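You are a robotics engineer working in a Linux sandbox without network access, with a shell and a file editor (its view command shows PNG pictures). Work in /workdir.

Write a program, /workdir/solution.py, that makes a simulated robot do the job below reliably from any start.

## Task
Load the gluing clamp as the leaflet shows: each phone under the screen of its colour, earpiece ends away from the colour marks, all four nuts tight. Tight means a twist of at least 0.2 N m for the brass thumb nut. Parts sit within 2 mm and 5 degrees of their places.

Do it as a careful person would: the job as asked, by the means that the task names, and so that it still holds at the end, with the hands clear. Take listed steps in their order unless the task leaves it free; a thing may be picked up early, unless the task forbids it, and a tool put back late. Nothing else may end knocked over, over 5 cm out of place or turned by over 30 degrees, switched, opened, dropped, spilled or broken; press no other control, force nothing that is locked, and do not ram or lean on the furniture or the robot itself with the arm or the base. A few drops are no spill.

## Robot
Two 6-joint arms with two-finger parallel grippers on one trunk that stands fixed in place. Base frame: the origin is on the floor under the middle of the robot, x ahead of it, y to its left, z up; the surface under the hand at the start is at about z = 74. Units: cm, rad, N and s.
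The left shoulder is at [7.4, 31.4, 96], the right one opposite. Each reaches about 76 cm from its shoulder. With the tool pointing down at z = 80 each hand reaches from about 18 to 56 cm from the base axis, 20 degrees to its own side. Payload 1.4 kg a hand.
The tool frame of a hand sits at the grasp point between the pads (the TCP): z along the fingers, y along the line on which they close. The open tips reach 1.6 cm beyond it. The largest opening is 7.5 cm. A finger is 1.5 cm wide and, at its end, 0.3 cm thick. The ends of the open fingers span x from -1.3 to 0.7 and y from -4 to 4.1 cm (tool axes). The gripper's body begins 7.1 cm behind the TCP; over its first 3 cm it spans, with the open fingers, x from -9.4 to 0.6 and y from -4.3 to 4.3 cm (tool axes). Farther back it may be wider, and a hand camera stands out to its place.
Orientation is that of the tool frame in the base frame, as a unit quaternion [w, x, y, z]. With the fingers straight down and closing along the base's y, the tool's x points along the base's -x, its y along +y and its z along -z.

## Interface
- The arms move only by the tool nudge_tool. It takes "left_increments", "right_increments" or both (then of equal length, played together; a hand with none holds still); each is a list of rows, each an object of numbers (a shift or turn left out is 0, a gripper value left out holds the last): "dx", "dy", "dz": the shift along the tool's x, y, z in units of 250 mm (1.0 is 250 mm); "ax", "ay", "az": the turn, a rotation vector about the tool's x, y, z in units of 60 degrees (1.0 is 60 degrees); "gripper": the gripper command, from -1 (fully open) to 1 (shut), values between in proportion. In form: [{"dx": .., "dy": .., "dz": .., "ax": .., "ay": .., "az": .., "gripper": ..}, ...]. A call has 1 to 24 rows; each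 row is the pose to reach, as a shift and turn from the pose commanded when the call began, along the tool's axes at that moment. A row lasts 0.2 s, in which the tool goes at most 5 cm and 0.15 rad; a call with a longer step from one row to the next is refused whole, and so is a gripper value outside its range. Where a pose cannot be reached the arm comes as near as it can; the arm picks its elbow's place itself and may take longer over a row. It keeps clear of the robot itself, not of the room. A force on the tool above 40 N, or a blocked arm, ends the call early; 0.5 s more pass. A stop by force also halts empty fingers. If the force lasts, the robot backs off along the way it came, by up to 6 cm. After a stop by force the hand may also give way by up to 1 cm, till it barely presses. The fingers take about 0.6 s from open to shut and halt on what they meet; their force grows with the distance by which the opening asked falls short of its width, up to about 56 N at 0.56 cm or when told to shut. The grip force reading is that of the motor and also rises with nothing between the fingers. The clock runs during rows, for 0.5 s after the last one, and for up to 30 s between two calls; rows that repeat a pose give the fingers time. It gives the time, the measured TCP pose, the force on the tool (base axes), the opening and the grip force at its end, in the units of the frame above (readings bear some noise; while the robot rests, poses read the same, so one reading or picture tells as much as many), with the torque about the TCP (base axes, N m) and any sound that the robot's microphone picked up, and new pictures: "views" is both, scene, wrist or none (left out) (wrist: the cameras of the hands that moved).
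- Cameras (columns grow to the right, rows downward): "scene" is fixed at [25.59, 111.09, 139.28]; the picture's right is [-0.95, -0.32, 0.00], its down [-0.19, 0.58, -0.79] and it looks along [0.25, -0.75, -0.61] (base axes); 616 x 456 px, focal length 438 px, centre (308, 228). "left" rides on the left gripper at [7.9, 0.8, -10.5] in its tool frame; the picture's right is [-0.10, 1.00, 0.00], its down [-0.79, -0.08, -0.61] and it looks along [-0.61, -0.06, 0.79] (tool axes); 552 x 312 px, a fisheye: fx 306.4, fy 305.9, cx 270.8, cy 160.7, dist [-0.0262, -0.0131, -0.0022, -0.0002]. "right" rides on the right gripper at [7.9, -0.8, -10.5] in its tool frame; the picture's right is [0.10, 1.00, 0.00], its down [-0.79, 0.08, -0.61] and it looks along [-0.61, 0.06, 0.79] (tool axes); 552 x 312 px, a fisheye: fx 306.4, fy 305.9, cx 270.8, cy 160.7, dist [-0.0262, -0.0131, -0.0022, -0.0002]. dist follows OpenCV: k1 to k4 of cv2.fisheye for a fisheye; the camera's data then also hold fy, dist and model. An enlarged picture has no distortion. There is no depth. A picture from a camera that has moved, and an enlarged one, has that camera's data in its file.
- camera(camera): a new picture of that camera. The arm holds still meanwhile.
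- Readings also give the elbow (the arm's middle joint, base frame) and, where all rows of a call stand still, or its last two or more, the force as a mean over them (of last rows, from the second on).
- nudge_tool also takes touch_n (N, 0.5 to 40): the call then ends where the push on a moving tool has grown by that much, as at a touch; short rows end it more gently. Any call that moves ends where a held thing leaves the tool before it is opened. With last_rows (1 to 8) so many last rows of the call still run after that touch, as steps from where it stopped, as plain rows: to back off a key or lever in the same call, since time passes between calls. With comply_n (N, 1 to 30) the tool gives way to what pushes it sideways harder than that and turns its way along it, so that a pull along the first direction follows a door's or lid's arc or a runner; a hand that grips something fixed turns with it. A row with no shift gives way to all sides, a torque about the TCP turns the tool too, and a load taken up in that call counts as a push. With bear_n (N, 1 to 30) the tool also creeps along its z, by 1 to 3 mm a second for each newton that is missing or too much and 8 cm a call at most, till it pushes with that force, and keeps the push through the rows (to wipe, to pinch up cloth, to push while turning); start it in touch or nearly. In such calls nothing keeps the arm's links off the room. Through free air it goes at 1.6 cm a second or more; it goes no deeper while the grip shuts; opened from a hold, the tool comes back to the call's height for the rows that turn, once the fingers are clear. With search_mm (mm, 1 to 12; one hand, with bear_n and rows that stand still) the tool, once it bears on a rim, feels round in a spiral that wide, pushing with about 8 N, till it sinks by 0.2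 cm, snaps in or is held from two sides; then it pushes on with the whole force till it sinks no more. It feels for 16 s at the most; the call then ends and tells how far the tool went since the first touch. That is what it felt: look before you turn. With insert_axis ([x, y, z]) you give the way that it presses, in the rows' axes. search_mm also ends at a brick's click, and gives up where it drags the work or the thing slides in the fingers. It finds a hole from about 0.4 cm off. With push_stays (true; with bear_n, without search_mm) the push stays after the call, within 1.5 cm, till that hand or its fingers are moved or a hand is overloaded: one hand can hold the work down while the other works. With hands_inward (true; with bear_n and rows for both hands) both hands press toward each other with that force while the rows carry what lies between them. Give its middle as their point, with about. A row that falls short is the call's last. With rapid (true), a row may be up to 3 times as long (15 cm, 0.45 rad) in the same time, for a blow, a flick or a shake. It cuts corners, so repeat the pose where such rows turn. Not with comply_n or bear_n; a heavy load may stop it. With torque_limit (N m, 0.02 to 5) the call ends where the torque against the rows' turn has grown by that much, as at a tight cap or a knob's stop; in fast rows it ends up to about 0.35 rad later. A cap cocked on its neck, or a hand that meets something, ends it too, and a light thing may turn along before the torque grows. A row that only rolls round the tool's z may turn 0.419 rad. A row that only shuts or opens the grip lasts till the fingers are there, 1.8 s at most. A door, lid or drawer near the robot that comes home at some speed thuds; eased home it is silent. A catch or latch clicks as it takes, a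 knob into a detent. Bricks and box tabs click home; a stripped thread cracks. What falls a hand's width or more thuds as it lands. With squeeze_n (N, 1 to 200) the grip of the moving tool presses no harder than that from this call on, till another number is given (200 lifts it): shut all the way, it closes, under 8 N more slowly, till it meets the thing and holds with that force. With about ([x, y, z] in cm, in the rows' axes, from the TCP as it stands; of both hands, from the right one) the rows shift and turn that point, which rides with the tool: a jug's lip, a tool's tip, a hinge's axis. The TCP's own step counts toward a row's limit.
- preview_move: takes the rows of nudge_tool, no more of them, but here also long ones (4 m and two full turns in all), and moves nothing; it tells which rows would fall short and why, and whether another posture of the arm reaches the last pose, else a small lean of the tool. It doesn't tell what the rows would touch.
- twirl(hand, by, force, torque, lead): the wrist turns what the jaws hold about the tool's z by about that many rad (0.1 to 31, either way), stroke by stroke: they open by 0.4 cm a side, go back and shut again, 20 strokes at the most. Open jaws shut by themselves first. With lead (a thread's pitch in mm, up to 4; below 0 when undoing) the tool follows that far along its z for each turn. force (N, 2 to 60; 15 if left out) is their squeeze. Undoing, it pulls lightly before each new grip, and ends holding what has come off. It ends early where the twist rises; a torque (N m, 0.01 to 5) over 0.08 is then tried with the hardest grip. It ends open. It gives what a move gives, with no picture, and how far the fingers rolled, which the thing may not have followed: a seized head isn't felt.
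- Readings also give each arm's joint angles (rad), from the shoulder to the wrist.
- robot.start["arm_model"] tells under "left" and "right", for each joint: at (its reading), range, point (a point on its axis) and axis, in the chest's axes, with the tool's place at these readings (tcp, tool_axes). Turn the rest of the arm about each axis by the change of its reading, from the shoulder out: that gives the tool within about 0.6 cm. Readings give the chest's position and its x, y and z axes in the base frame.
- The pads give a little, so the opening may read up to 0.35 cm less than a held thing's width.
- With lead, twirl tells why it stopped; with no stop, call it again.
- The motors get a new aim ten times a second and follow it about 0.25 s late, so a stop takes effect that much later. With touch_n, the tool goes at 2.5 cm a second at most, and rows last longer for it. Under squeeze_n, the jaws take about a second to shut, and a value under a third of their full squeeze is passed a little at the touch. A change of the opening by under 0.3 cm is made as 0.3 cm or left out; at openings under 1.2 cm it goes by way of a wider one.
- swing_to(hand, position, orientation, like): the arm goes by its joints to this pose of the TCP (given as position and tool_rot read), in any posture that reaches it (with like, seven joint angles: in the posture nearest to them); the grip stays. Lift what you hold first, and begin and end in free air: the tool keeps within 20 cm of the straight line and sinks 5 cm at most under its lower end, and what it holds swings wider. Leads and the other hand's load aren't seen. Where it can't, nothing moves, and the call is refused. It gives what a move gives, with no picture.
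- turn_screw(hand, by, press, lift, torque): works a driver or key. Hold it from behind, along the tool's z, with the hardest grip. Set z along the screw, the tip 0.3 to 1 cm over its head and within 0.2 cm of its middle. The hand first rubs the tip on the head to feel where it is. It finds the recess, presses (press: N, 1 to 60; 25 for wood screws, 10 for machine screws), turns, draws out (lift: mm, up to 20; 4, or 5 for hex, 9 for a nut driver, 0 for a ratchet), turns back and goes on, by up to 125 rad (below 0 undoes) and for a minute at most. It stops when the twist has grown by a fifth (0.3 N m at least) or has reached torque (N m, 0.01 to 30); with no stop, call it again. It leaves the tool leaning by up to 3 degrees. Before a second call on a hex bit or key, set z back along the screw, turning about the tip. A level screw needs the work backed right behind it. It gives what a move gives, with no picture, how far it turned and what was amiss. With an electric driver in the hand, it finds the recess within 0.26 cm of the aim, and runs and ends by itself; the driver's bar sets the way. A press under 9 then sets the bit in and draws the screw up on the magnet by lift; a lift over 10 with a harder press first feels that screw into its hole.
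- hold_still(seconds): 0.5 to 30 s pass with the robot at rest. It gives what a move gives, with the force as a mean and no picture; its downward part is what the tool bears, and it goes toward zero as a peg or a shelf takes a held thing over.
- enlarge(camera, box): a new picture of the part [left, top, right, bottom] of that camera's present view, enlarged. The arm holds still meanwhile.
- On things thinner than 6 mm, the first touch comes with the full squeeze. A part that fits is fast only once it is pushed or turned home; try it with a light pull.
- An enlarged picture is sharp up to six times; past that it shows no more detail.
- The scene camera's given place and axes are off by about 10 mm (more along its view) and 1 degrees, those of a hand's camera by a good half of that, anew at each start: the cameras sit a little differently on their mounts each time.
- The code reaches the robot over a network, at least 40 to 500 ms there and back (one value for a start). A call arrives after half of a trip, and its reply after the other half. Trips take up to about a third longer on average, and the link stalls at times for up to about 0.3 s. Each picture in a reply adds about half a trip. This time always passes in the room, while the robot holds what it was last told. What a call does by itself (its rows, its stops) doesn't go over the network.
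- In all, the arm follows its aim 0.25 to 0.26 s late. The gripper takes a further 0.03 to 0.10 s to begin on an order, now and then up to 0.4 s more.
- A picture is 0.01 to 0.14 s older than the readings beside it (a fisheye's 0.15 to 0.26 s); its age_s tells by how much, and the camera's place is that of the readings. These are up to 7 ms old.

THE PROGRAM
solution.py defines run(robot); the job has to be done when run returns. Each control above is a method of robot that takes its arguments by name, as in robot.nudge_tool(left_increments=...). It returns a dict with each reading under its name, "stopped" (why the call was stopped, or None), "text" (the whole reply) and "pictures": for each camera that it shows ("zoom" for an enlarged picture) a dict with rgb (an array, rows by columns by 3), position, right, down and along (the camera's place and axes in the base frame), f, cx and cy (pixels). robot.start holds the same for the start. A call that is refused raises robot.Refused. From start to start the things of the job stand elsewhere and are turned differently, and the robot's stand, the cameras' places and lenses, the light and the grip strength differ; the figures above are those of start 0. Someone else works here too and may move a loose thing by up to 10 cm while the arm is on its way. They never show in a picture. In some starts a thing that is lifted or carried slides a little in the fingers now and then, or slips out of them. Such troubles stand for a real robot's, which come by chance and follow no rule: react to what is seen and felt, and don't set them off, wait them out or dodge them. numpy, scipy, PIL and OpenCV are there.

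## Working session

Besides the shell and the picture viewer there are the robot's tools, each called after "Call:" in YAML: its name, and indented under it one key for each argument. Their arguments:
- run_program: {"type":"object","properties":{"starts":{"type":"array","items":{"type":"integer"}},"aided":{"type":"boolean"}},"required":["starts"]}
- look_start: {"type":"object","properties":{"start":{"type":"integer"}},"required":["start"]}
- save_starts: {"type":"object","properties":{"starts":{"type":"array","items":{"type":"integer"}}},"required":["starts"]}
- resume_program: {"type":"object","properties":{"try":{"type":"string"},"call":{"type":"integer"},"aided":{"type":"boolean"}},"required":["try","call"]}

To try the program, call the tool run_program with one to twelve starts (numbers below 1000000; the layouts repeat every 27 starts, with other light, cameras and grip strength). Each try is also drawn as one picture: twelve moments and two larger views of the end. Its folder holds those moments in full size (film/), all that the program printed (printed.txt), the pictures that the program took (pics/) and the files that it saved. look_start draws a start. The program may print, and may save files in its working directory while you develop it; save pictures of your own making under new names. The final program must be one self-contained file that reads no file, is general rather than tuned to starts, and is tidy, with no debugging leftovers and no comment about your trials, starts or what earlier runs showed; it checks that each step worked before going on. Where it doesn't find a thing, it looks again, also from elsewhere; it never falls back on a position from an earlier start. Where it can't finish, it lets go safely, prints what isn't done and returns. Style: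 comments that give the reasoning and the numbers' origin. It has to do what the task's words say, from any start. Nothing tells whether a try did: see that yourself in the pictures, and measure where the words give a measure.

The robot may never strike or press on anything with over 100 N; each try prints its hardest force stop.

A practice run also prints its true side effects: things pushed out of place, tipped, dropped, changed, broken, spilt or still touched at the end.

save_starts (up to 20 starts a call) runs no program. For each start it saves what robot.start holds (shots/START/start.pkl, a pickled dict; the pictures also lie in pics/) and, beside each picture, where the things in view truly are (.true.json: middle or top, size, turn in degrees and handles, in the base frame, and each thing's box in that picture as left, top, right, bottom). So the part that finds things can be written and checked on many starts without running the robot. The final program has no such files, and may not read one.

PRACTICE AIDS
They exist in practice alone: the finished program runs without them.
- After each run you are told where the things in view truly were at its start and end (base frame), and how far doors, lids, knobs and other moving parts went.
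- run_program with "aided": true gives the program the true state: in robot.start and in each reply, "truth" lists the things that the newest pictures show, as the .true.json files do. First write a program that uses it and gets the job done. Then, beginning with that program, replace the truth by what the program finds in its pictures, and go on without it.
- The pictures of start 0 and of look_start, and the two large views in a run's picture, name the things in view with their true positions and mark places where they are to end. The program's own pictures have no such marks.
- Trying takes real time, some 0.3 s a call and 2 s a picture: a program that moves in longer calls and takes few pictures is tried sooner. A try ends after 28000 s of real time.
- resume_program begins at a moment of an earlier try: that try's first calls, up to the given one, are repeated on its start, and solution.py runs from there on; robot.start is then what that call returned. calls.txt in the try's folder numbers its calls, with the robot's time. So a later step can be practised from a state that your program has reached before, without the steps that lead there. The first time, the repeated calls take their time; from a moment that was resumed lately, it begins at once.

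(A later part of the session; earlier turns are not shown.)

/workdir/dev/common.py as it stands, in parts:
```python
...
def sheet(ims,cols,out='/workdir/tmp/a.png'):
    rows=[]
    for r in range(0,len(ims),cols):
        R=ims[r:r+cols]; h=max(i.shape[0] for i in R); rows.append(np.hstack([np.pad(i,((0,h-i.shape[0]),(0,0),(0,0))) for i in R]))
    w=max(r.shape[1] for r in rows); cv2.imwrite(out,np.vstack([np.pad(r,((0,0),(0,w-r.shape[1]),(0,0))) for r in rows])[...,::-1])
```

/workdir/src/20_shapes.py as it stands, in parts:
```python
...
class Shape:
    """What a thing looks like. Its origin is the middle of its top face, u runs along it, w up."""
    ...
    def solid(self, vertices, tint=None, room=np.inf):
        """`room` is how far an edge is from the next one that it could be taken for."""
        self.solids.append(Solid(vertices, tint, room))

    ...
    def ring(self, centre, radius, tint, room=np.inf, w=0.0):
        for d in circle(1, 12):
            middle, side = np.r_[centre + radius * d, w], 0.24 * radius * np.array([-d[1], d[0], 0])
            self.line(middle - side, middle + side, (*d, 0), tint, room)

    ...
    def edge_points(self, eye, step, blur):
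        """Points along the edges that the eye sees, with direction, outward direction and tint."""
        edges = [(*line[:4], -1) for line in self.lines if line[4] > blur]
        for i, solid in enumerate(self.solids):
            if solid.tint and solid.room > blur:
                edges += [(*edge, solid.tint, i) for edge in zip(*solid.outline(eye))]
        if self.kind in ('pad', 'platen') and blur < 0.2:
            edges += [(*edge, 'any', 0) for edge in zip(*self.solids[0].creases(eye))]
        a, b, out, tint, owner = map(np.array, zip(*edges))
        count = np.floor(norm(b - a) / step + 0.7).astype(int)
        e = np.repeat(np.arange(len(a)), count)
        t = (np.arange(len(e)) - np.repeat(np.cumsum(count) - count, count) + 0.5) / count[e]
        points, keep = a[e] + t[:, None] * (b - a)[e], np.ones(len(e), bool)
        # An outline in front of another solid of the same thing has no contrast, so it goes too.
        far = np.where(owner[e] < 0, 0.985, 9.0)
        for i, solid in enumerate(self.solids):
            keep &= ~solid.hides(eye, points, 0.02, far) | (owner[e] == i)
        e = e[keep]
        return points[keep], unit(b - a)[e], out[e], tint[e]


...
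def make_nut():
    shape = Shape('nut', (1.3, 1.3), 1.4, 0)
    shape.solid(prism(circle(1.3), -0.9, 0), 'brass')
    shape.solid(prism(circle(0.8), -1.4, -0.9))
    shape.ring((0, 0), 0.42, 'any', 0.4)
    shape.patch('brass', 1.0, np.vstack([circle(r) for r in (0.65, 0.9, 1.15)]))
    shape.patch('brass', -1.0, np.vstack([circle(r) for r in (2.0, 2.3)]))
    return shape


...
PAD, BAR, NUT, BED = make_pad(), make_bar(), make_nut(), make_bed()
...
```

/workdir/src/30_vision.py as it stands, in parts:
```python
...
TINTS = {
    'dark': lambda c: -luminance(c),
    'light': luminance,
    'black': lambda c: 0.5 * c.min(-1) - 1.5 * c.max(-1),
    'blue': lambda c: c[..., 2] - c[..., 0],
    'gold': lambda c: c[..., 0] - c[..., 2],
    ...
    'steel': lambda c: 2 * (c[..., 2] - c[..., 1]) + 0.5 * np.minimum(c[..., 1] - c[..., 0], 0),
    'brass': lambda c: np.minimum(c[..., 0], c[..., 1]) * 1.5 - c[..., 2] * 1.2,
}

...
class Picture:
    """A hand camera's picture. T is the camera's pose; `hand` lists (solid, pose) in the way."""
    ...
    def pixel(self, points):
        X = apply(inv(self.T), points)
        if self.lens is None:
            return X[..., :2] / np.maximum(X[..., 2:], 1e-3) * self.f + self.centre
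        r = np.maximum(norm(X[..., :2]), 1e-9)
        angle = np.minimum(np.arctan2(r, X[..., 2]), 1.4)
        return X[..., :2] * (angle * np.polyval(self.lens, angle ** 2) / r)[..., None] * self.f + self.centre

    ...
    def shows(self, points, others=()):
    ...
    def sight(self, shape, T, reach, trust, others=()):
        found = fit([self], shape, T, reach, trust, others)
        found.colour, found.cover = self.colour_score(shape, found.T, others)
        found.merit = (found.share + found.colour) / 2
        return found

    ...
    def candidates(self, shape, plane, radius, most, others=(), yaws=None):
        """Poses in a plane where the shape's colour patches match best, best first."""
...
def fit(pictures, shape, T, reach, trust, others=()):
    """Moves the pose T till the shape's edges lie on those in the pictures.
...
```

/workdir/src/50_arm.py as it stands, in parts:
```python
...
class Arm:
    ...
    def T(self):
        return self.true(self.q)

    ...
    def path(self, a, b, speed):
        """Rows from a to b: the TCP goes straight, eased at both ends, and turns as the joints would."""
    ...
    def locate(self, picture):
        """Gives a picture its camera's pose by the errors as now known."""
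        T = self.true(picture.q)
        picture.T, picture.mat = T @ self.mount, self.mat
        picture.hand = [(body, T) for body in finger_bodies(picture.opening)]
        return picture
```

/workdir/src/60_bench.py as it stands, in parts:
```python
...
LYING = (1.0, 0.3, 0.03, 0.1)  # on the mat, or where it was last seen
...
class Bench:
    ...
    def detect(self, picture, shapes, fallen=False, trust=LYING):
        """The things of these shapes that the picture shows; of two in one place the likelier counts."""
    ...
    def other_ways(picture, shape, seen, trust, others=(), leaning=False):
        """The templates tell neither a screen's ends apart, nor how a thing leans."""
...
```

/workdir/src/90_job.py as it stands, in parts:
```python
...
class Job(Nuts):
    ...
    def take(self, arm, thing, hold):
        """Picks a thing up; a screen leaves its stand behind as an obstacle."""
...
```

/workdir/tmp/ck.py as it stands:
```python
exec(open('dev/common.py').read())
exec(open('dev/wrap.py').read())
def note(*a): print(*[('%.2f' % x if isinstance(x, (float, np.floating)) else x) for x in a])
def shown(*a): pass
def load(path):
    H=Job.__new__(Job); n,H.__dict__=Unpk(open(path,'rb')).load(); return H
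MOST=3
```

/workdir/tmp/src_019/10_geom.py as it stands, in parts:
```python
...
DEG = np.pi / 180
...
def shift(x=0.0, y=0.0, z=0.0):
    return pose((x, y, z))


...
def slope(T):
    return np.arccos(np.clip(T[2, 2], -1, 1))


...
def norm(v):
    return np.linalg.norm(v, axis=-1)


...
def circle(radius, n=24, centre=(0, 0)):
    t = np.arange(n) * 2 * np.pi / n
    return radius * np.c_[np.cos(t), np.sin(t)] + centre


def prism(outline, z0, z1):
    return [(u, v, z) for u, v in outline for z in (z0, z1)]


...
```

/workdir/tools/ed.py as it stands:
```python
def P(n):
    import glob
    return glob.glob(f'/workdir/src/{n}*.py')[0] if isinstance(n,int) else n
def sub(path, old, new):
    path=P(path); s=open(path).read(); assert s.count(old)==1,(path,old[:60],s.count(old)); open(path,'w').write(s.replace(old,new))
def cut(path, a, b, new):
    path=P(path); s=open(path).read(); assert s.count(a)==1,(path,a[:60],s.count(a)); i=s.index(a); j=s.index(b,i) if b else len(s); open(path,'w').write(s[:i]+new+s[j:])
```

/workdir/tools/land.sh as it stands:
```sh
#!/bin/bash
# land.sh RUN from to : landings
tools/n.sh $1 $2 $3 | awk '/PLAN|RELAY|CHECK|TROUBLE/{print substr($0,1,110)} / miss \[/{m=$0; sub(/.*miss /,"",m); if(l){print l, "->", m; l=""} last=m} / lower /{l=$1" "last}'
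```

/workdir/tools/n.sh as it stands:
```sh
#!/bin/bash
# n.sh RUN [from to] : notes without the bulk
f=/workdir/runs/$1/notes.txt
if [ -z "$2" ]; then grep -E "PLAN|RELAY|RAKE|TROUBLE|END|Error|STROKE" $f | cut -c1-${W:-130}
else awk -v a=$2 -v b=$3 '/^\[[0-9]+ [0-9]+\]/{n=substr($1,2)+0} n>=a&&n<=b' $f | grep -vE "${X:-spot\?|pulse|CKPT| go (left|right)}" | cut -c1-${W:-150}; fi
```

View /workdir/tmp/a.png

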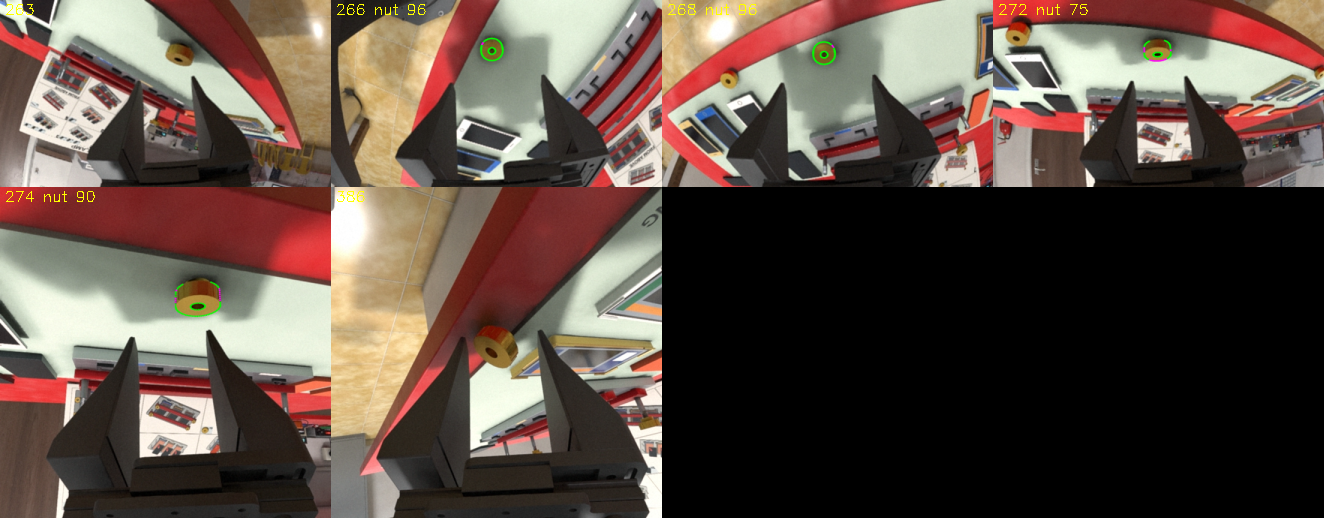

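```bash
cd /workdir && for n in 263 280 291 301 311 386; do grep -E "^\[$n " runs/021_start6/notes.txt | grep spot | cut -c1-110; done; cat tmp/pol3.py; python3 tools/ov.py 021_start6 3 0.8 280 291 301 311 386
```

```text
[263 463]   spot? nut 0.32 0.67 1.00 22 [ 0.79  0.41 -0.14 -0.17  0.76 -0.15]
[263 463]   spot? nut 0.33 0.64 1.00 32 [ 0.35 -0.03 -0.26  0.53  0.78  0.03]
[263 463]   spot? nut 0.43 0.61 1.00 30 [ 0.82  0.82 -0.24 -0.07  0.83 -0.10]
[263 463]   spot? nut 0.21 0.44 1.00 20 [-9.31  5.37 -0.01  0.21  0.35  0.04]
[263 463]   spot? nut 0.27 0.47 0.92 28 [-9.45 -1.54 -0.12  0.28  0.28  0.02]
[280 491]   spot? nut 0.49 0.88 0.89 47 [-0.03 -0.03  0.00 -0.00  0.01 -0.01]
[280 491]   spot? nut 0.52 0.88 0.89 49 [-0.03 -0.03  0.00 -0.00  0.01 -0.01]
[280 491]   spot? nut 0.51 0.88 0.89 48 [-0.03 -0.03  0.00  0.00  0.00 -0.01]
[291 510]   spot? nut 0.54 0.86 0.91 51 [-0.04 -0.03  0.01  0.00 -0.00 -0.01]
[291 510]   spot? nut 0.53 0.86 0.91 51 [-0.04 -0.03  0.01  0.00 -0.00 -0.01]
[291 510]   spot? nut 0.54 0.86 0.90 52 [-0.03 -0.02  0.00  0.02 -0.01 -0.02]
[301 529]   spot? nut 0.46 0.88 0.89 44 [-0.23 -0.11  0.07  0.00  0.01  0.00]
[301 529]   spot? nut 0.45 0.88 0.89 43 [-0.23 -0.11  0.08  0.00  0.01  0.00]
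[301 529]   spot? nut 0.48 0.88 0.89 46 [-0.24 -0.11  0.08  0.00  0.01  0.01]
[311 549]   spot? nut 0.44 0.84 0.91 42 [-0.05  0.14  0.03  0.01 -0.00  0.01]
[311 549]   spot? nut 0.45 0.84 0.92 43 [-0.03  0.09  0.01  0.01  0.00  0.01]
[311 549]   spot? nut 0.42 0.83 0.90 40 [-0.07  0.19  0.05  0.02 -0.01  0.01]
[311 549]   spot? nut 0.25 0.24 1.00 24 [-1.36  1.31 -0.27  0.31 -0.48 -0.04]
[386 672]   spot? nut 0.35 0.66 0.90 34 [-0.18 -0.74 -0.28 -0.05  0.07 -0.03]
[386 672]   spot? nut 0.33 0.64 1.00 32 [-0.09 -0.36 -0.22 -0.23  0.85 -0.03]
[386 672]   spot? nut 0.33 0.42 1.00 31 [-0.31  0.32 -0.31 -0.27  0.74 -0.06]
[386 672]   spot? nut 0.41 0.23 0.88 35 [ 1.56 -1.27 -0.19  0.20 -0.32  0.03]
exec(open('tmp/ck.py').read())
S=all_shapes()
rng=np.random.default_rng(0); stats={}
for run in sys.argv[2:]:
  L=pickle.load(open(f'runs/{run}/log.pkl','rb')); seen=pickle.load(open(f'runs/{run}/seen.pkl','rb'))
  H=load(sorted(glob.glob(f'runs/{run}/ck_*.pkl'))[0])
  for kind in ('phone','pad','platen','bed','bar'):
   mine=[s for s in seen if kind in s[1]]
   for n,name,Tc,share,mount,op in mine[::max(1,len(mine)//int(sys.argv[1]))]:
    k,p=next(iter(L[n][3].items())); P=Picture(dict(p,rgb=cv2.imdecode(p['png'],1))); side=L[n][1]['camera']; arm=getattr(H,side)
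    k=max(i for i in range(n) if side+'_joint angles' in L[i][2]); q=arm.chain.angles(L[k][2][side+'_joint angles'])
    T=arm.true(q); P.T=T@mount; P.mat=arm.mat; P.hand=[(b,T) for b in finger_bodies(op)]
    T0=P.T@Tc; onbed=H.bed.covers(T0[:3,3]); shape=S[name]
    if name=='pad' and 4<op<5.3: shape=make_pad(op+.03)
    ck=max((int(f.split('_')[-1][:-4]) for f in glob.glob(f'runs/{run}/ck_*.pkl') if int(f.split('_')[-1][:-4])<=n),default=None)
    others=[(S[m].solids[0],P.T@X) for nn,m,X,*_ in seen if nn==n and m not in(name,'bed')]
    if name=='bed' and ck: others+=[(t.shape.solids[0],T0@t.seat) for t in load(f'runs/{run}/ck_{ck}.pkl').things if t.seat is not None]
    G=[T0]+[shift(*rng.uniform(-.3,.3,3))@T0 for _ in range(4)]
    R=[P.sight(shape,g,.5,(.5,.3,.015,.03) if name=='bed' else LYING,others) for g in G]
    best=max(R,key=lambda s:s.share)
    stats.setdefault((name,L[n][0][:3],'bed' if onbed else 'off'),[]).append((best.share,np.mean([norm((s.T-best.T)[:3,3])<.12 for s in R]),share))
for k in sorted(stats): print(k,len(stats[k]),'best %.2f conv %.2f logged %.2f'%tuple(np.mean(stats[k],0)))
```

View /workdir/tmp/a.png

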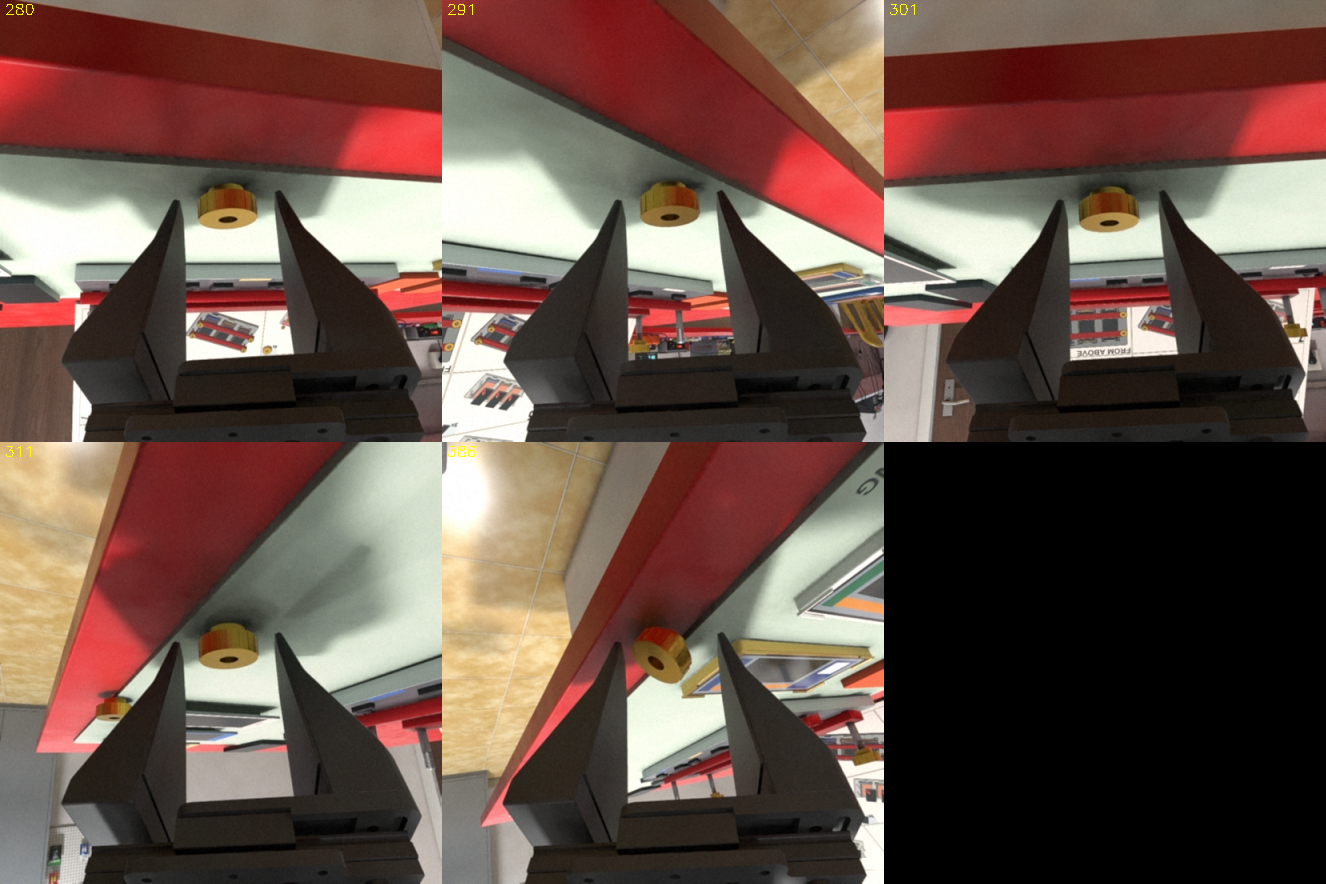

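```bash
cd /workdir && cat tmp/ck.py && cat > tmp/pics.py <<'E'
exec(open('tmp/ck.py').read())
from functools import lru_cache
@lru_cache(20)
def logs(run):
    L=pickle.load(open(f'runs/{run}/log.pkl','rb')); seen=pickle.load(open(f'runs/{run}/seen.pkl','rb'))
    cks=sorted(int(f.split('_')[-1][:-4]) for f in glob.glob(f'runs/{run}/ck_*.pkl'))
    return L,seen,cks
@lru_cache(50)
def job(run,n): return load(f'runs/{run}/ck_{n}.pkl')
def state(run,n):
    cks=logs(run)[2]; return job(run,max([c for c in cks if c<=n] or cks[:1]))
def pic(run,n):
    L=logs(run)[0]; H=state(run,n)
    k,p=next(iter(L[n][3].items())); P=Picture(dict(p,rgb=cv2.imdecode(p['png'],1))); side=L[n][1]['camera']; arm=getattr(H,side)
    k=max(i for i in range(n) if side+'_joint angles' in L[i][2]); q0,o0=arm.q,arm.opening; arm.take(L[k][2])
    P.arm,P.q,P.opening,P.n=arm,arm.q,arm.opening,n; arm.q,arm.opening=q0,o0
    return arm.locate(P)
E
cat > tmp/nut1.py <<'E'
exec(open('tmp/pics.py').read())
import itertools
def nut(tint,crease,boss):
    shape = Shape('nut', (1.3, 1.3), 1.4, 0)
    shape.solid(prism(circle(1.3), -0.9, 0), tint)
    shape.solid(prism(circle(0.8), -1.4, -0.9), boss)
    shape.ring((0, 0), 0.42, 'any', 0.4)
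    shape.patches=NUT.patches
    if crease: shape.kind='pad'
    return shape
TINTS['b2']=lambda c: np.minimum(c[...,0]-c[...,2],3*(c[...,1]-c[...,2]))
TINTS['b3']=lambda c: np.minimum(c[...,0]-c[...,2],3*(c[...,1]-c[...,2]))+0.3*c[...,1]
V={'old':nut('brass',0,None),'b2':nut('b2',0,None),'b3':nut('b3',0,None),'any':nut('any',0,None),'b2c':nut('b2',1,None),'b2cb':nut('b2',1,'b2'),'anyc':nut('any',1,None)}
rng=np.random.default_rng(0)
for run in sys.argv[1:]:
    L,seen,cks=logs(run); mine=[s for s in seen if s[1]=='nut']; R={k:[] for k in V}
    for n,name,Tc,share,mount,op in mine[::max(1,len(mine)//25)]:
        P=pic(run,n); T0=P.T@Tc; G=[T0]+[shift(*rng.uniform(-.3,.3,3))@T0 for _ in range(3)]
        for k,s in V.items():
            r=[fit([P],s,g,.5,LYING) for g in G]; b=max(r,key=lambda s:s.share)
            R[k].append((b.share,np.mean([norm((s.T-b.T)[:3,3])<.15 for s in r])))
    print(run,len(R['old']))
    for k in V: a=np.array(R[k]); print('  %5s mean %.2f p10 %.2f min %.2f conv %.2f'%(k,a[:,0].mean(),np.percentile(a[:,0],10),a[:,0].min(),a[:,1].mean()))
E
timeout 500 python3 tmp/nut1.py 021_start1 021_start6 021_start9 021_start12
```

```text
exec(open('dev/common.py').read())
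exec(open('dev/wrap.py').read())
def note(*a): print(*[('%.2f' % x if isinstance(x, (float, np.floating)) else x) for x in a])
def shown(*a): pass
def load(path):
    H=Job.__new__(Job); n,H.__dict__=Unpk(open(path,'rb')).load(); return H
MOST=3
021_start1 40
    old mean 0.82 p10 0.64 min 0.61 conv 0.94
     b2 mean 0.92 p10 0.75 min 0.67 conv 0.97
     b3 mean 0.88 p10 0.75 min 0.64 conv 0.95
    any mean 0.95 p10 0.87 min 0.75 conv 0.94
    b2c mean 0.91 p10 0.76 min 0.68 conv 0.96
   b2cb mean 0.91 p10 0.76 min 0.68 conv 0.96
   anyc mean 0.94 p10 0.87 min 0.73 conv 0.96
021_start6 43
    old mean 0.86 p10 0.68 min 0.58 conv 0.97
     b2 mean 0.96 p10 0.89 min 0.83 conv 0.99
     b3 mean 0.92 p10 0.78 min 0.74 conv 0.99
    any mean 0.96 p10 0.91 min 0.85 conv 0.99
    b2c mean 0.95 p10 0.89 min 0.78 conv 1.00
   b2cb mean 0.94 p10 0.88 min 0.78 conv 1.00
   anyc mean 0.95 p10 0.90 min 0.77 conv 0.99
021_start9 32
    old mean 0.85 p10 0.74 min 0.13 conv 0.96
     b2 mean 0.94 p10 0.85 min 0.60 conv 0.98
     b3 mean 0.91 p10 0.76 min 0.43 conv 0.98
    any mean 0.98 p10 0.94 min 0.87 conv 0.98
    b2c mean 0.94 p10 0.85 min 0.66 conv 1.00
   b2cb mean 0.94 p10 0.85 min 0.66 conv 1.00
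   anyc mean 0.98 p10 0.92 min 0.86 conv 0.98
021_start12 21
    old mean 0.78 p10 0.56 min 0.45 conv 0.83
     b2 mean 0.91 p10 0.81 min 0.69 conv 0.88
     b3 mean 0.85 p10 0.74 min 0.70 conv 0.87
    any mean 0.94 p10 0.85 min 0.77 conv 0.94
    b2c mean 0.92 p10 0.84 min 0.69 conv 0.96
   b2cb mean 0.90 p10 0.82 min 0.61 conv 0.98
   anyc mean 0.93 p10 0.85 min 0.77 conv 0.95
```

```bash
cd /workdir && python3 - <<'E'
import sys; sys.path.insert(0,'tools')
from ed import *
sub(20,"shape.solid(prism(circle(1.3), -0.9, 0), 'brass')","shape.solid(prism(circle(1.3), -0.9, 0), 'any')")
sub(20,"if self.kind in ('pad', 'platen') and blur < 0.2:","if self.kind in ('pad', 'platen', 'nut') and blur < 0.2:")
sub(30,"    'brass': lambda c: np.minimum(c[..., 0], c[..., 1]) * 1.5 - c[..., 2] * 1.2,\n","")
E
cat > tmp/nut2.py <<'E'
exec(open('tmp/pics.py').read())
run=sys.argv[1]; X=np.array(eval(sys.argv[2])); L=logs(run)[0]; ims=[]
for n in range(int(sys.argv[3]),int(sys.argv[4])):
    if L[n][0]!='camera': continue
    P=pic(run,n); H=state(run,n)
    if not P.shows(X[None])[0] or norm(X-P.T[:3,3])>32: continue
    uv=P.pixel(X).astype(int); im=np.pad(P.rgb,((30,30),(30,30),(0,0)))[uv[1]:uv[1]+60,uv[0]:uv[0]+60]
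    c=[T for T in P.candidates(NUT,shift(*X[:2],H.level+NUT.top),3,1)]
    f=[(t,s) for t,s in H.detect(P,[NUT]) if norm(t.T[:3,3]-X)<2]
    txt=''
    if c: s=P.sight(NUT,c[0],.6,LYING); s2=H.other_ways(P,NUT,s,LYING); txt='%.2f %.2f > %.2f %.2f t%.0f'%(s.share,s.colour,s2.share,s2.colour,slope(s2.T)/DEG)
    print(n,round(norm(X-P.T[:3,3])),txt,[(t.T[:3,3].round(1),t.T[:2,2].round(2)) for t,s in f])
    im=cv2.resize(im,None,fx=3,fy=3,interpolation=cv2.INTER_CUBIC); cv2.putText(im,str(n)+' *'*len(f),(2,14),0,.5,(255,255,0),1); ims.append(im)
sheet(ims,8)
E
timeout 500 python3 tmp/nut2.py 021_start1 "(24.03,39.36,75.4)" 1 485
```

```text
27 30 0.83 0.97 > 0.85 0.96 t6 [(array([24.30, 39.30, 75.10]), array([-0.07, -0.08]))]
249 26 0.56 0.93 > 0.94 0.95 t47 [(array([24.10, 39.40, 75.30]), array([-0.73, -0.08]))]
251 23 0.56 0.90 > 0.94 0.99 t48 [(array([24.20, 39.40, 75.40]), array([-0.74, -0.08]))]
253 26 0.55 0.84 > 0.94 0.96 t46 [(array([24.20, 39.60, 75.30]), array([-0.71, -0.09]))]
257 26 0.54 0.87 > 0.95 0.95 t49 [(array([24.00, 39.40, 75.40]), array([-0.74, -0.10]))]
336 31 0.81 0.95 > 0.98 0.83 t46 [(array([23.90, 39.40, 75.30]), array([-0.70, -0.12]))]
344 22 0.65 0.83 > 0.68 0.80 t8 []
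374 30 0.77 0.80 > 0.92 0.72 t48 []
412 22 0.73 0.83 > 0.73 0.83 t0 [(array([24.10, 39.50, 75.60]), array([-0.00,  0.00]))]
445 29 0.66 0.59 > 0.78 0.36 t38 []
480 30 0.84 0.99 > 0.95 0.92 t45 [(array([24.10, 39.50, 75.30]), array([-0.69, -0.15]))]
484 22 0.72 1.00 > 0.91 0.99 t45 [(array([24.00, 39.40, 75.60]), array([-0.71,  0.02]))]
```

View /workdir/tmp/a.png

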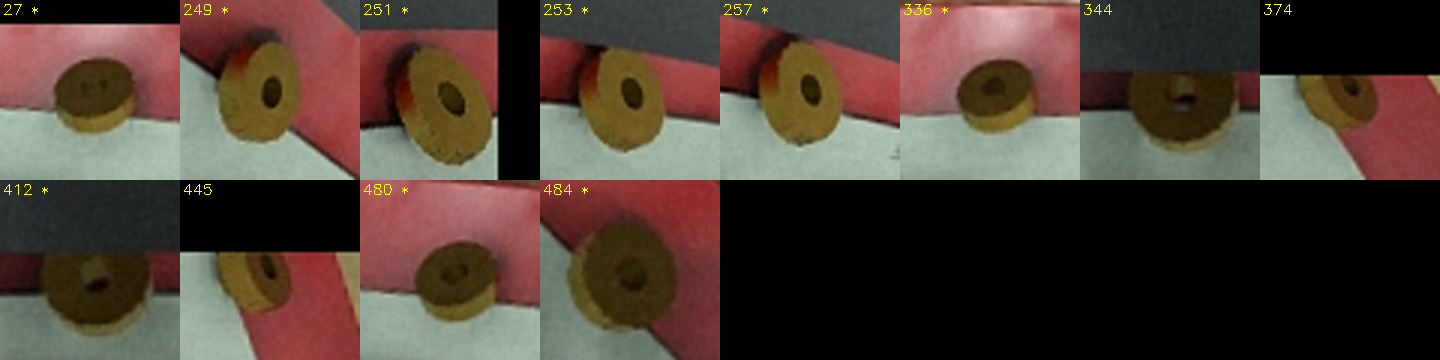

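```bash
cd /workdir && tools/n.sh 021_start9; tools/land.sh 021_start9 400 619 | cut -c1-140; tools/n.sh 021_start12;  X="pulse|CKPT|spot\?| go " W=135 tools/n.sh 021_start12 436 443; python3 tools/ov.py 021_start12 3 0.8 440:442 480 481 506; cp tmp/a.png tmp/b.png; python3 tools/ov.py 021_start9 3 0.8 478 512:530
```

```text
[51 157] PLAN bar [41.53 28.00 75.44] to [-3.60  0.00  1.22] hold [1.43 0.00 0.82] 23.00 roll 0.00
[191 334] PLAN bar [50.24 27.57 76.98] to [-3.60  0.00  1.22] hold [1.43 0.00 0.82] 23.00 roll 0.39
[193 335] PLAN bar [38.45 25.07 76.95] to [-3.60  0.00  1.22] hold [1.43 0.00 0.82] 23.00 roll 0.39
[195 340] PLAN bar [36.89 28.23 75.45] to [-3.60  0.00  1.22] hold [1.43 0.00 0.82] 23.00 roll 0.39
[273 442] PLAN bar [50.20 27.52 77.00] to [-3.60  0.00  1.22] hold [1.43 0.00 0.82] 23.00 roll 0.37
[288 473] TROUBLE the bar was not where it had been seen
[288 473] PLAN bar [30.58 34.16 77.53] to [-3.60  0.00  1.22] hold [1.43 0.00 0.82] 23.00 roll 0.37
[305 512] TROUBLE the bar was not where it had been seen
[375 661] TROUBLE a bar is not found
[375 661] PLAN nut [33.09 34.47 75.86] to [ 3.60 13.30  5.70] hold [-0.73  0.00  0.67] 16.00 roll 0.00
[406 708] PLAN nut [29.30 10.79 75.53] to [  3.60 -13.30   5.70] hold [-0.62 -0.62  0.62] 23.00 roll 0.00
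[410 716] TROUBLE the left arm stopped: ["row 1 (row 1: the arm would meet the robot's body; short by 0.6 cm and 0.0 rad)"]
[413 721] PLAN nut [28.00  2.53 75.64] to [  3.60 -13.30   5.70] hold [0.44 0.76 0.62] 23.00 roll 0.00
[467 802] PLAN nut [29.30 10.79 75.53] to [-3.60 13.30  5.70] hold [-0.49 -0.28  0.70] 8.00 roll 0.00
[478 819] TROUBLE the nut is not made out in the fingers
[497 855] PLAN nut [29.19 29.70 75.44] to [-3.60 13.30  5.70] hold [-0.55  0.15  0.70] 8.00 roll 0.00
[619 998] TROUBLE the nut does not land in its place
[619 998] END real 1236 cpu 172
[401 [ 0.25  0.04  0.90  0.57 -0.20 -0.07] -> [-0.01  0.01 -0.75  0.35  0.15 -0.01]
[405 705] CHECK nut [-0.02  0.01  0.06 -0.07  0.11 -0.00]
[406 708] PLAN nut [29.30 10.79 75.53] to [  3.60 -13.30   5.70] hold [-0.62 -0.62  0.62] 23.00 roll 0.00
[410 716] TROUBLE the left arm stopped: ["row 1 (row 1: the arm would meet the robot's body; short by 0.6 cm a
[413 721] PLAN nut [28.00  2.53 75.64] to [  3.60 -13.30   5.70] hold [0.44 0.76 0.62] 23.00 roll 0.00
[420 [-0.01  0.01 -0.75  0.35  0.15 -0.01] -> [-0.07 -0.10  1.75  0.45  0.70 -0.24]
[447 [ 0.12 -0.27  0.83 -0.42 -0.77  0.08] -> [-0.18 -0.17 -0.09 -0.12 -0.04 -0.12]
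[462 [ 0.22 -0.14  1.00 -0.61 -0.77 -0.05] -> [-0.07 -0.02 -0.54 -0.39  0.20 -0.07]
[466 798] CHECK nut [-0.04  0.01 -0.03  0.22  0.35  0.00]
[467 802] PLAN nut [29.30 10.79 75.53] to [-3.60 13.30  5.70] hold [-0.49 -0.28  0.70] 8.00 roll 0.00
[478 819] TROUBLE the nut is not made out in the fingers
[497 855] PLAN nut [29.19 29.70 75.44] to [-3.60 13.30  5.70] hold [-0.55  0.15  0.70] 8.00 roll 0.00
[505 [-0.07 -0.02 -0.54 -0.39  0.20 -0.07] -> [-0.26 -0.86  2.17  0.26 -2.59 -0.11]
[526 [ 0.26  0.10  0.87  1.72 -1.03  0.20] -> [ 0.12  0.06  0.38  1.06 -0.33  0.25]
[543 [ 0.35  0.07  1.13  0.69 -0.82 -0.09] -> [ 0.14  0.01  0.37  0.03 -0.04 -0.05]
[561 [ 0.34  0.04  1.09  1.17 -0.88 -0.04] -> [ 0.14 -0.01  0.38  0.38 -0.14  0.01]
[570 [ 0.28  0.04  0.95  0.36 -1.00  0.17] -> [ 0.10 -0.01  0.37 -0.29 -0.23  0.24]
[585 [ 0.22  0.03  0.85  0.42 -0.82  0.07] -> [ 0.07 -0.01  0.37 -0.24 -0.07  0.13]
[602 [ 0.26  0.06  0.98  0.85 -1.31  0.03] -> [ 0.09  0.01  0.38  0.16 -0.33  0.13]
[615 [ 0.29  0.00  1.01  0.62 -0.87  0.15] -> [ 0.09 -0.04  0.38 -0.13  0.04  0.19]
[619 998] TROUBLE the nut does not land in its place
[48 148] PLAN bar [48.92 15.35 74.99] to [-3.60  0.00  1.22] hold [-1.26  0.00  0.75] 29.00 roll 4.00
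[132 273] PLAN bar [44.26 15.24 74.79] to [3.60 0.00 1.22] hold [-0.12  0.00  0.68] 34.00 roll 15.86
[273 573] TROUBLE no hold is found for the bar
[356 759] TROUBLE a bar is not found
[425 913] TROUBLE a bar is not found
[425 913] PLAN nut [37.69 13.56 75.31] to [ 3.60 13.30  5.70] hold [-0.99  0.00  0.55] 29.00 roll 0.00
[429 926] PLAN nut [37.88 13.10 75.98] to [ 3.60 13.30  5.70] hold [-0.99  0.00  0.55] 29.00 roll 0.00
[442 947] TROUBLE the bed is not made out
[455 972] PLAN nut [37.58 13.42 75.87] to [ 3.60 13.30  5.70] hold [-0.70  0.70  0.55] 29.00 roll 0.00
[457 976] PLAN nut [38.82  7.63 75.03] to [ 3.60 13.30  5.70] hold [-0.86  0.49  0.55] 29.00 roll 0.00
[459 981] PLAN nut [40.52  0.19 75.54] to [ 3.60 13.30  5.70] hold [-0.26  0.95  0.55] 29.00 roll 0.00
[461 987] PLAN nut [36.65 13.48 75.79] to [ 3.60 13.30  5.70] hold [-0.99  0.00  0.55] 29.00 roll 0.00
[481 1022] TROUBLE the bed is not made out
[493 1046] PLAN nut [38.68  7.34 75.79] to [ 3.60 13.30  5.70] hold [-0.70  0.70  0.55] 29.00 roll 0.00
[506 1068] TROUBLE the nut is not made out in the fingers
[506 1068] END real 1118 cpu 206
[437 940] gripped 2.41 19.20 [ 0.06 -0.08 -0.00  0.01  0.01  0.00]
[439 941]   held 0.85 0.85 46 [0.13 0.01 0.07 0.00 0.01 0.00] [0.25 0.03 0.10]
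[439 941] carry at 84.25
[441 947]   held 0.56 0.74 31 [ 0.53 -0.03 -0.22  0.01 -0.01  0.00] [0.25 0.03 0.10]
[441 947]   bed 0.45 105 [-0.13  0.30 -0.12  0.01 -0.00  0.00] [0.04 0.01 0.05]
[442 947]   bed 0.33 112 [-0.73  0.40 -0.18  0.01  0.00 -0.04] [0.08 0.02 0.08]
[442 947] TROUBLE the bed is not made out
[443 951] carry at 85.41
```

View /workdir/tmp/b.png

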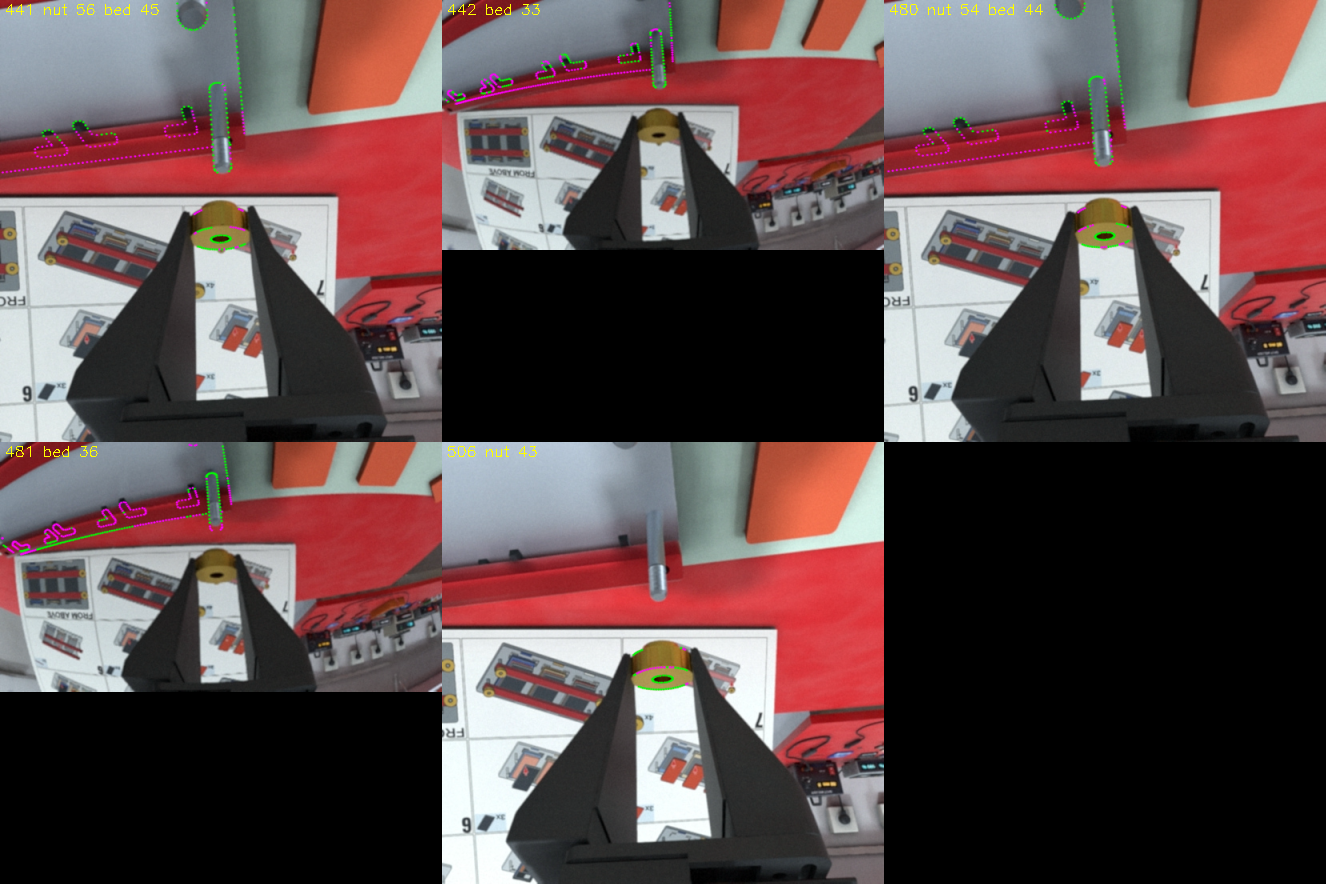

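View /workdir/tmp/a.png

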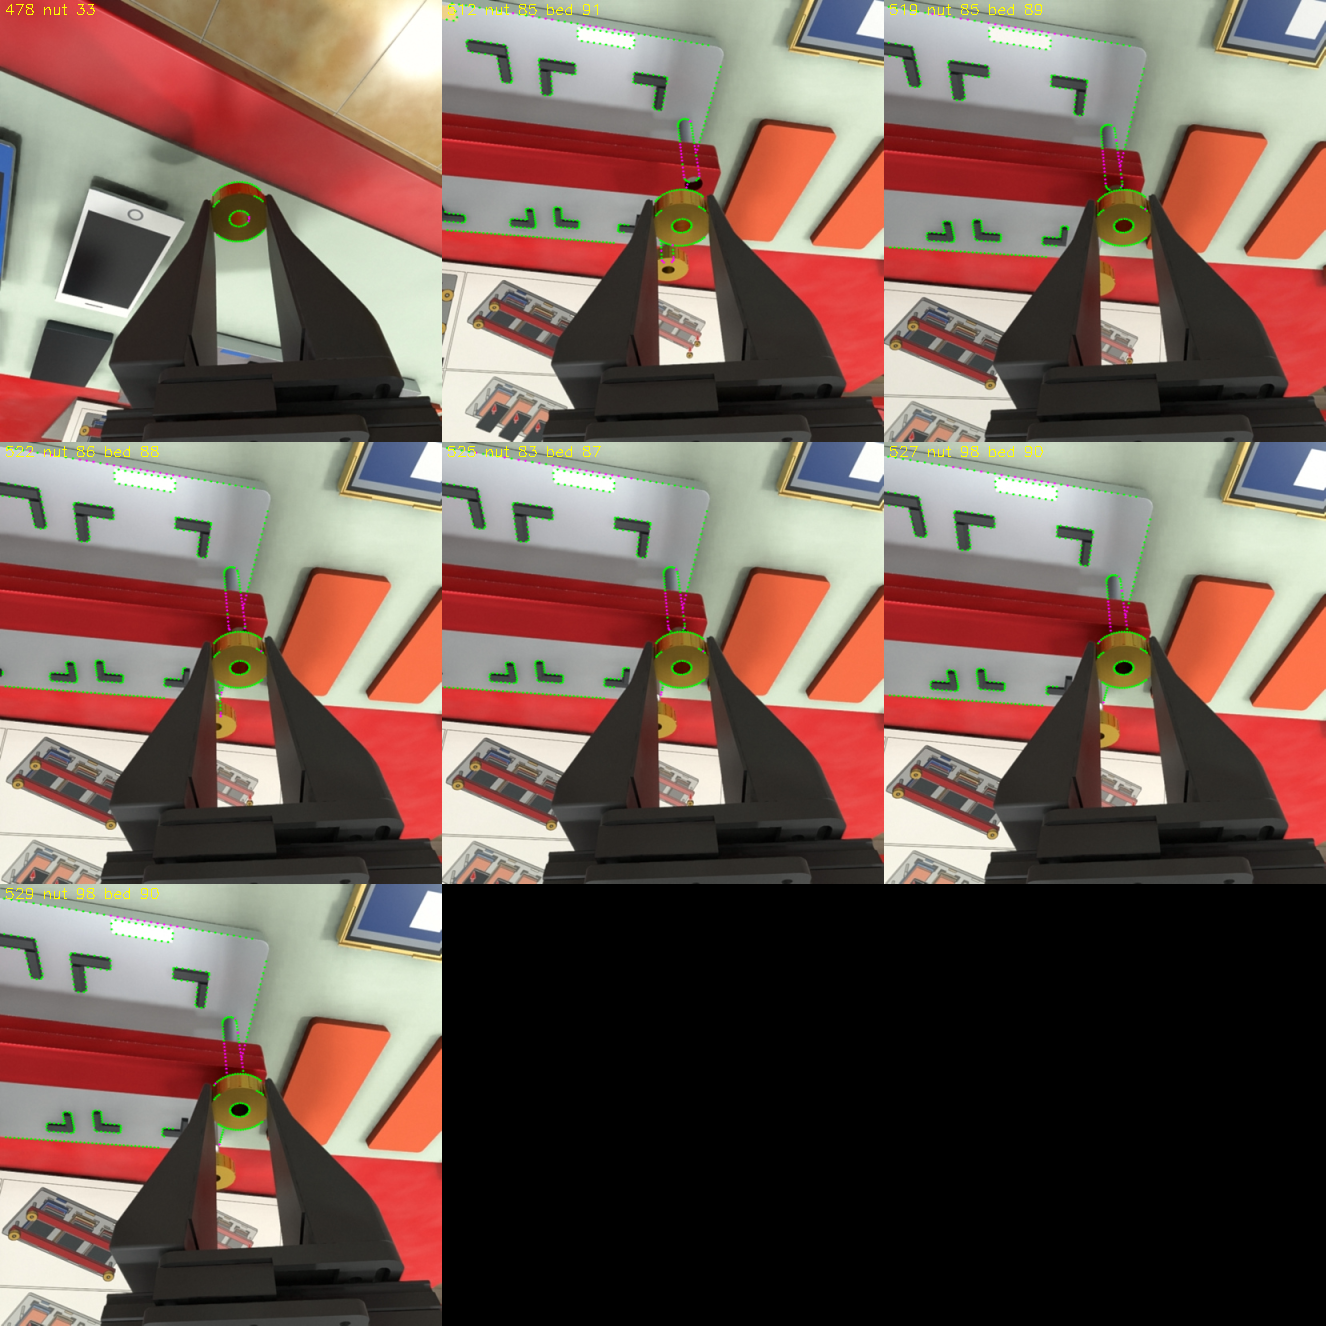

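```bash
cd /workdir && tools/land.sh 021_start1 80 172 | cut -c1-120; tools/land.sh 021_start6 68 218 | cut -c1-120;  tools/land.sh 021_start9 51 272 | cut -c1-120; tools/land.sh 021_start12 48 200 | cut -c1-120; X="pulse|CKPT|spot\?" W=150 tools/n.sh 021_start9 168 192
```

```text
[80 233] PLAN bar [35.41 13.83 75.26] to [-3.60  0.00  1.22] hold [-1.43  0.00  0.82] 23.00 roll 0.00
[90  -> [-0.32  0.15  2.14  1.07  0.19  0.07]
[115 [ 0.25 -0.12  0.79 -0.94 -0.89  0.01] -> [-0.08  0.03 -0.86 -0.37  1.22  0.00]
[120 313] CHECK bar [ 0.04 -0.33 -0.04  0.57  0.46  0.02]
[121 315] PLAN bar [30.79 14.04 75.30] to [3.60 0.00 1.22] hold [-1.43  0.00  0.82] 23.00 roll 0.81
[128 [-0.08  0.03 -0.86 -0.37  1.22  0.00] -> [-0.23  0.43  1.91  0.43 -0.15 -0.33]
[154 [ 0.31 -0.14  0.89  0.06 -0.76 -0.11] -> [ 0.00 -0.02 -0.16 -0.01 -0.58 -0.10]
[167 [ 0.27 -0.09  0.96 -0.65  0.23 -0.13] -> [-0.04 -0.04 -0.74  0.07  2.34 -0.09]
[172 388] CHECK bar [-0.00  0.33  0.11  0.25 -0.74  0.09]
[68 181] PLAN bar [44.62 14.06 74.96] to [-3.60  0.00  1.22] hold [-1.43  0.00  0.82] 23.00 roll 0.00
[75  -> [-0.11  0.03  1.65  0.79  0.53 -0.05]
[96 [ 0.25 -0.14  0.85 -0.42 -1.37  0.01] -> [-0.09 -0.01 -0.99  0.06  0.43 -0.01]
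[101 241] CHECK bar [ 0.03 -0.10 -0.08  0.42 -0.12  0.07]
[102 243] PLAN bar [39.94 14.20 75.02] to [3.60 0.00 1.22] hold [-1.12  0.00  0.68] 34.00 roll 7.49
[110 [-0.09 -0.01 -0.99  0.06  0.43 -0.01] -> [-0.43  1.20  1.32  1.45  1.76  0.18]
[133 [ 0.26 -0.84  1.07  0.76 -1.04  0.00] -> [-0.01 -2.27 -0.02  0.73 -0.23 -0.39]
[154 [ 0.11  0.19  0.90  0.41 -0.37  0.05] -> [-0.15 -0.86 -0.22  0.18  0.22 -0.09]
[176 [ 0.29 -0.19  1.24 -1.23 -0.67 -0.10] -> [-0.03 -0.31 -0.12 -0.42 -0.28 -0.09]
[193 [ 0.24 -0.16  0.93  1.08 -1.46  0.02] -> [-0.06 -0.81 -0.13  0.40 -0.25 -0.32]
[214 [ 0.36  0.32  1.74 -1.09 -1.40  0.08] -> [-0.06  0.19 -0.59 -0.38 -0.76 -0.00]
[218 397] CHECK bar [-0.04 -0.29 -0.10  0.43 -0.08 -0.03]
[51 157] PLAN bar [41.53 28.00 75.44] to [-3.60  0.00  1.22] hold [1.43 0.00 0.82] 23.00 roll 0.00
[57  -> [-0.30 -0.28  1.88 -0.27  0.30  0.13]
[77 [ 0.21 -0.12  0.64 -0.32 -0.34 -0.05] -> [-0.04  0.21 -0.19 -0.13  0.60  0.03]
[89 [ 0.27 -0.16  0.85 -0.40 -1.11  0.10] -> [-0.07 -0.12 -0.19  0.05  0.08  0.12]
[107 [ 0.33 -0.07  1.10  0.41 -1.56 -0.10] -> [-0.11 -0.12 -0.18  0.22  0.15 -0.09]
[125 [ 0.29  0.29  0.96  0.35 -1.33  0.14] -> [-0.09  0.10 -0.17  0.09  0.68  0.23]
[148 [ 0.34  0.16  1.14  0.41 -1.82  0.03] -> [-0.10  0.00 -0.19  0.09  0.20  0.04]
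[164 [ 0.37 -0.02  1.04  0.37 -1.37  0.18] -> [-0.02  0.26 -0.19 -0.04  0.30  0.25]
[185 [ 0.30 -0.17  0.91 -0.28 -1.37 -0.12] -> [-0.08 -0.22 -0.79 -0.28  0.46  0.01]
[191 334] PLAN bar [50.24 27.57 76.98] to [-3.60  0.00  1.22] hold [1.43 0.00 0.82] 23.00 roll 0.39
[193 335] PLAN bar [38.45 25.07 76.95] to [-3.60  0.00  1.22] hold [1.43 0.00 0.82] 23.00 roll 0.39
[195 340] PLAN bar [36.89 28.23 75.45] to [-3.60  0.00  1.22] hold [1.43 0.00 0.82] 23.00 roll 0.39
[201 [-0.08 -0.22 -0.79 -0.28  0.46  0.01] -> [-0.06  0.14  1.88 -0.11  0.09  0.07]
[218 [ 0.31 -0.09  0.86  0.05 -1.04  0.16] -> [-0.05 -0.15 -0.18  0.21  0.40  0.15]
[234 [ 0.30 -0.14  0.96 -0.29 -1.18 -0.02] -> [-0.07 -0.23 -0.18  0.15  0.41 -0.03]
[249 [ 0.29 -0.08  0.93  0.39 -0.92 -0.02] -> [-0.09  0.24 -0.20 -0.17  0.39  0.05]
[267 [ 0.37 -0.16  1.11 -0.94 -1.22 -0.04] -> [-0.07 -0.20 -0.53 -0.72 -1.34 -0.00]
[48 148] PLAN bar [48.92 15.35 74.99] to [-3.60  0.00  1.22] hold [-1.26  0.00  0.75] 29.00 roll 4.00
[56  -> [-0.26  0.22  1.44  0.76  1.53 -0.14]
[79 [ 0.27 -0.78  0.80 -1.18  0.77 -0.09] -> [ 0.00 -0.06 -0.18 -0.02  0.72 -0.07]
[106 [ 0.32 -0.06  1.47  0.31 -1.07 -0.00] -> [-0.11 -0.46 -0.26  0.46  1.36 -0.09]
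[127 [ 0.17  0.03  0.61 -1.51 -0.29  0.06] -> [-0.07  0.10 -0.53 -1.15  0.29  0.10]
[131 270] CHECK bar [ 0.04 -0.39 -0.18  0.59  0.23  0.00]
[132 273] PLAN bar [44.26 15.24 74.79] to [3.60 0.00 1.22] hold [-0.12  0.00  0.68] 34.00 roll 15.86
[139 [-0.07  0.10 -0.53 -1.15  0.29  0.10] -> [-1.19  0.13  1.36  0.52  2.72  0.06]
[174 [ 0.56 -1.11  3.02  0.81 -3.73 -0.36] -> [-0.02  0.06 -0.75  0.09 -1.55 -0.07]
[172 310]   held 0.88 0.98 186 [-0.01 -0.17  0.01  0.00 -0.00 -0.00] [0.01 0.18 0.02]
[172 310]   bed 0.85 366 [ 0.03 -0.12  0.07  0.00 -0.00 -0.00] [0.01 0.01 0.01]
[172 310] miss [ 0.28 -0.08  0.87  0.03 -1.33 -0.06]
[181 320]   held 0.90 0.84 188 [ 0.01  0.21 -0.01 -0.00 -0.00  0.00] [0.01 0.18 0.02]
[181 320]   bed 0.88 383 [ 0.02 -0.00 -0.00 -0.00 -0.00  0.00] [0.01 0.01 0.01]
[181 320] miss [ 0.30  0.24  0.90  0.30 -1.49 -0.07]
[184 323]   held 0.88 0.98 185 [-0.01 -0.19  0.01  0.00  0.00 -0.00] [0.01 0.18 0.02]
[184 323]   bed 0.81 352 [-0.01 -0.03  0.00  0.00  0.00 -0.00] [0.01 0.01 0.01]
[184 323] miss [ 0.30 -0.17  0.91 -0.28 -1.37 -0.12]
[185 326] lower 1.71 4.13 [-0.38  0.05 -1.74  0.00  0.04  0.00] [-2.5, -0.1, -0.4]
[186 326]   held 0.79 0.98 165 [-0.00 -0.05  0.00 -0.00 -0.00  0.00] [0.01 0.21 0.02]
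[186 326]   bed 0.78 324 [-0.03  0.04 -0.04  0.00  0.00  0.00] [0.01 0.01 0.01]
[186 326] miss [-0.08 -0.22 -0.79 -0.28  0.46  0.01]
[188 330] go left [0.03 0.85 1.43 0.96 2.01 1.57] miss [-0.00 -2.53 -2.38  4.73  0.04 -0.03] [0.14 0.00 2.85]
[191 334] go left [0.03 0.79 1.37 1.08 2.01 1.57] miss [ 0.05 -0.28 -0.35 -0.11  0.06 -0.05] [ 0.31 -0.04  0.35]
[191 334] direct cost 0.00
[191 334] PLAN bar [50.24 27.57 76.98] to [-3.60  0.00  1.22] hold [1.43 0.00 0.82] 23.00 roll 0.39
[192 335] go left [0.07 0.79 1.37 1.09 2.02 1.62] miss [ 0.05 -0.34 -0.08 -0.00 -0.25  0.19] [ 0.14 -0.13  0.28]
```

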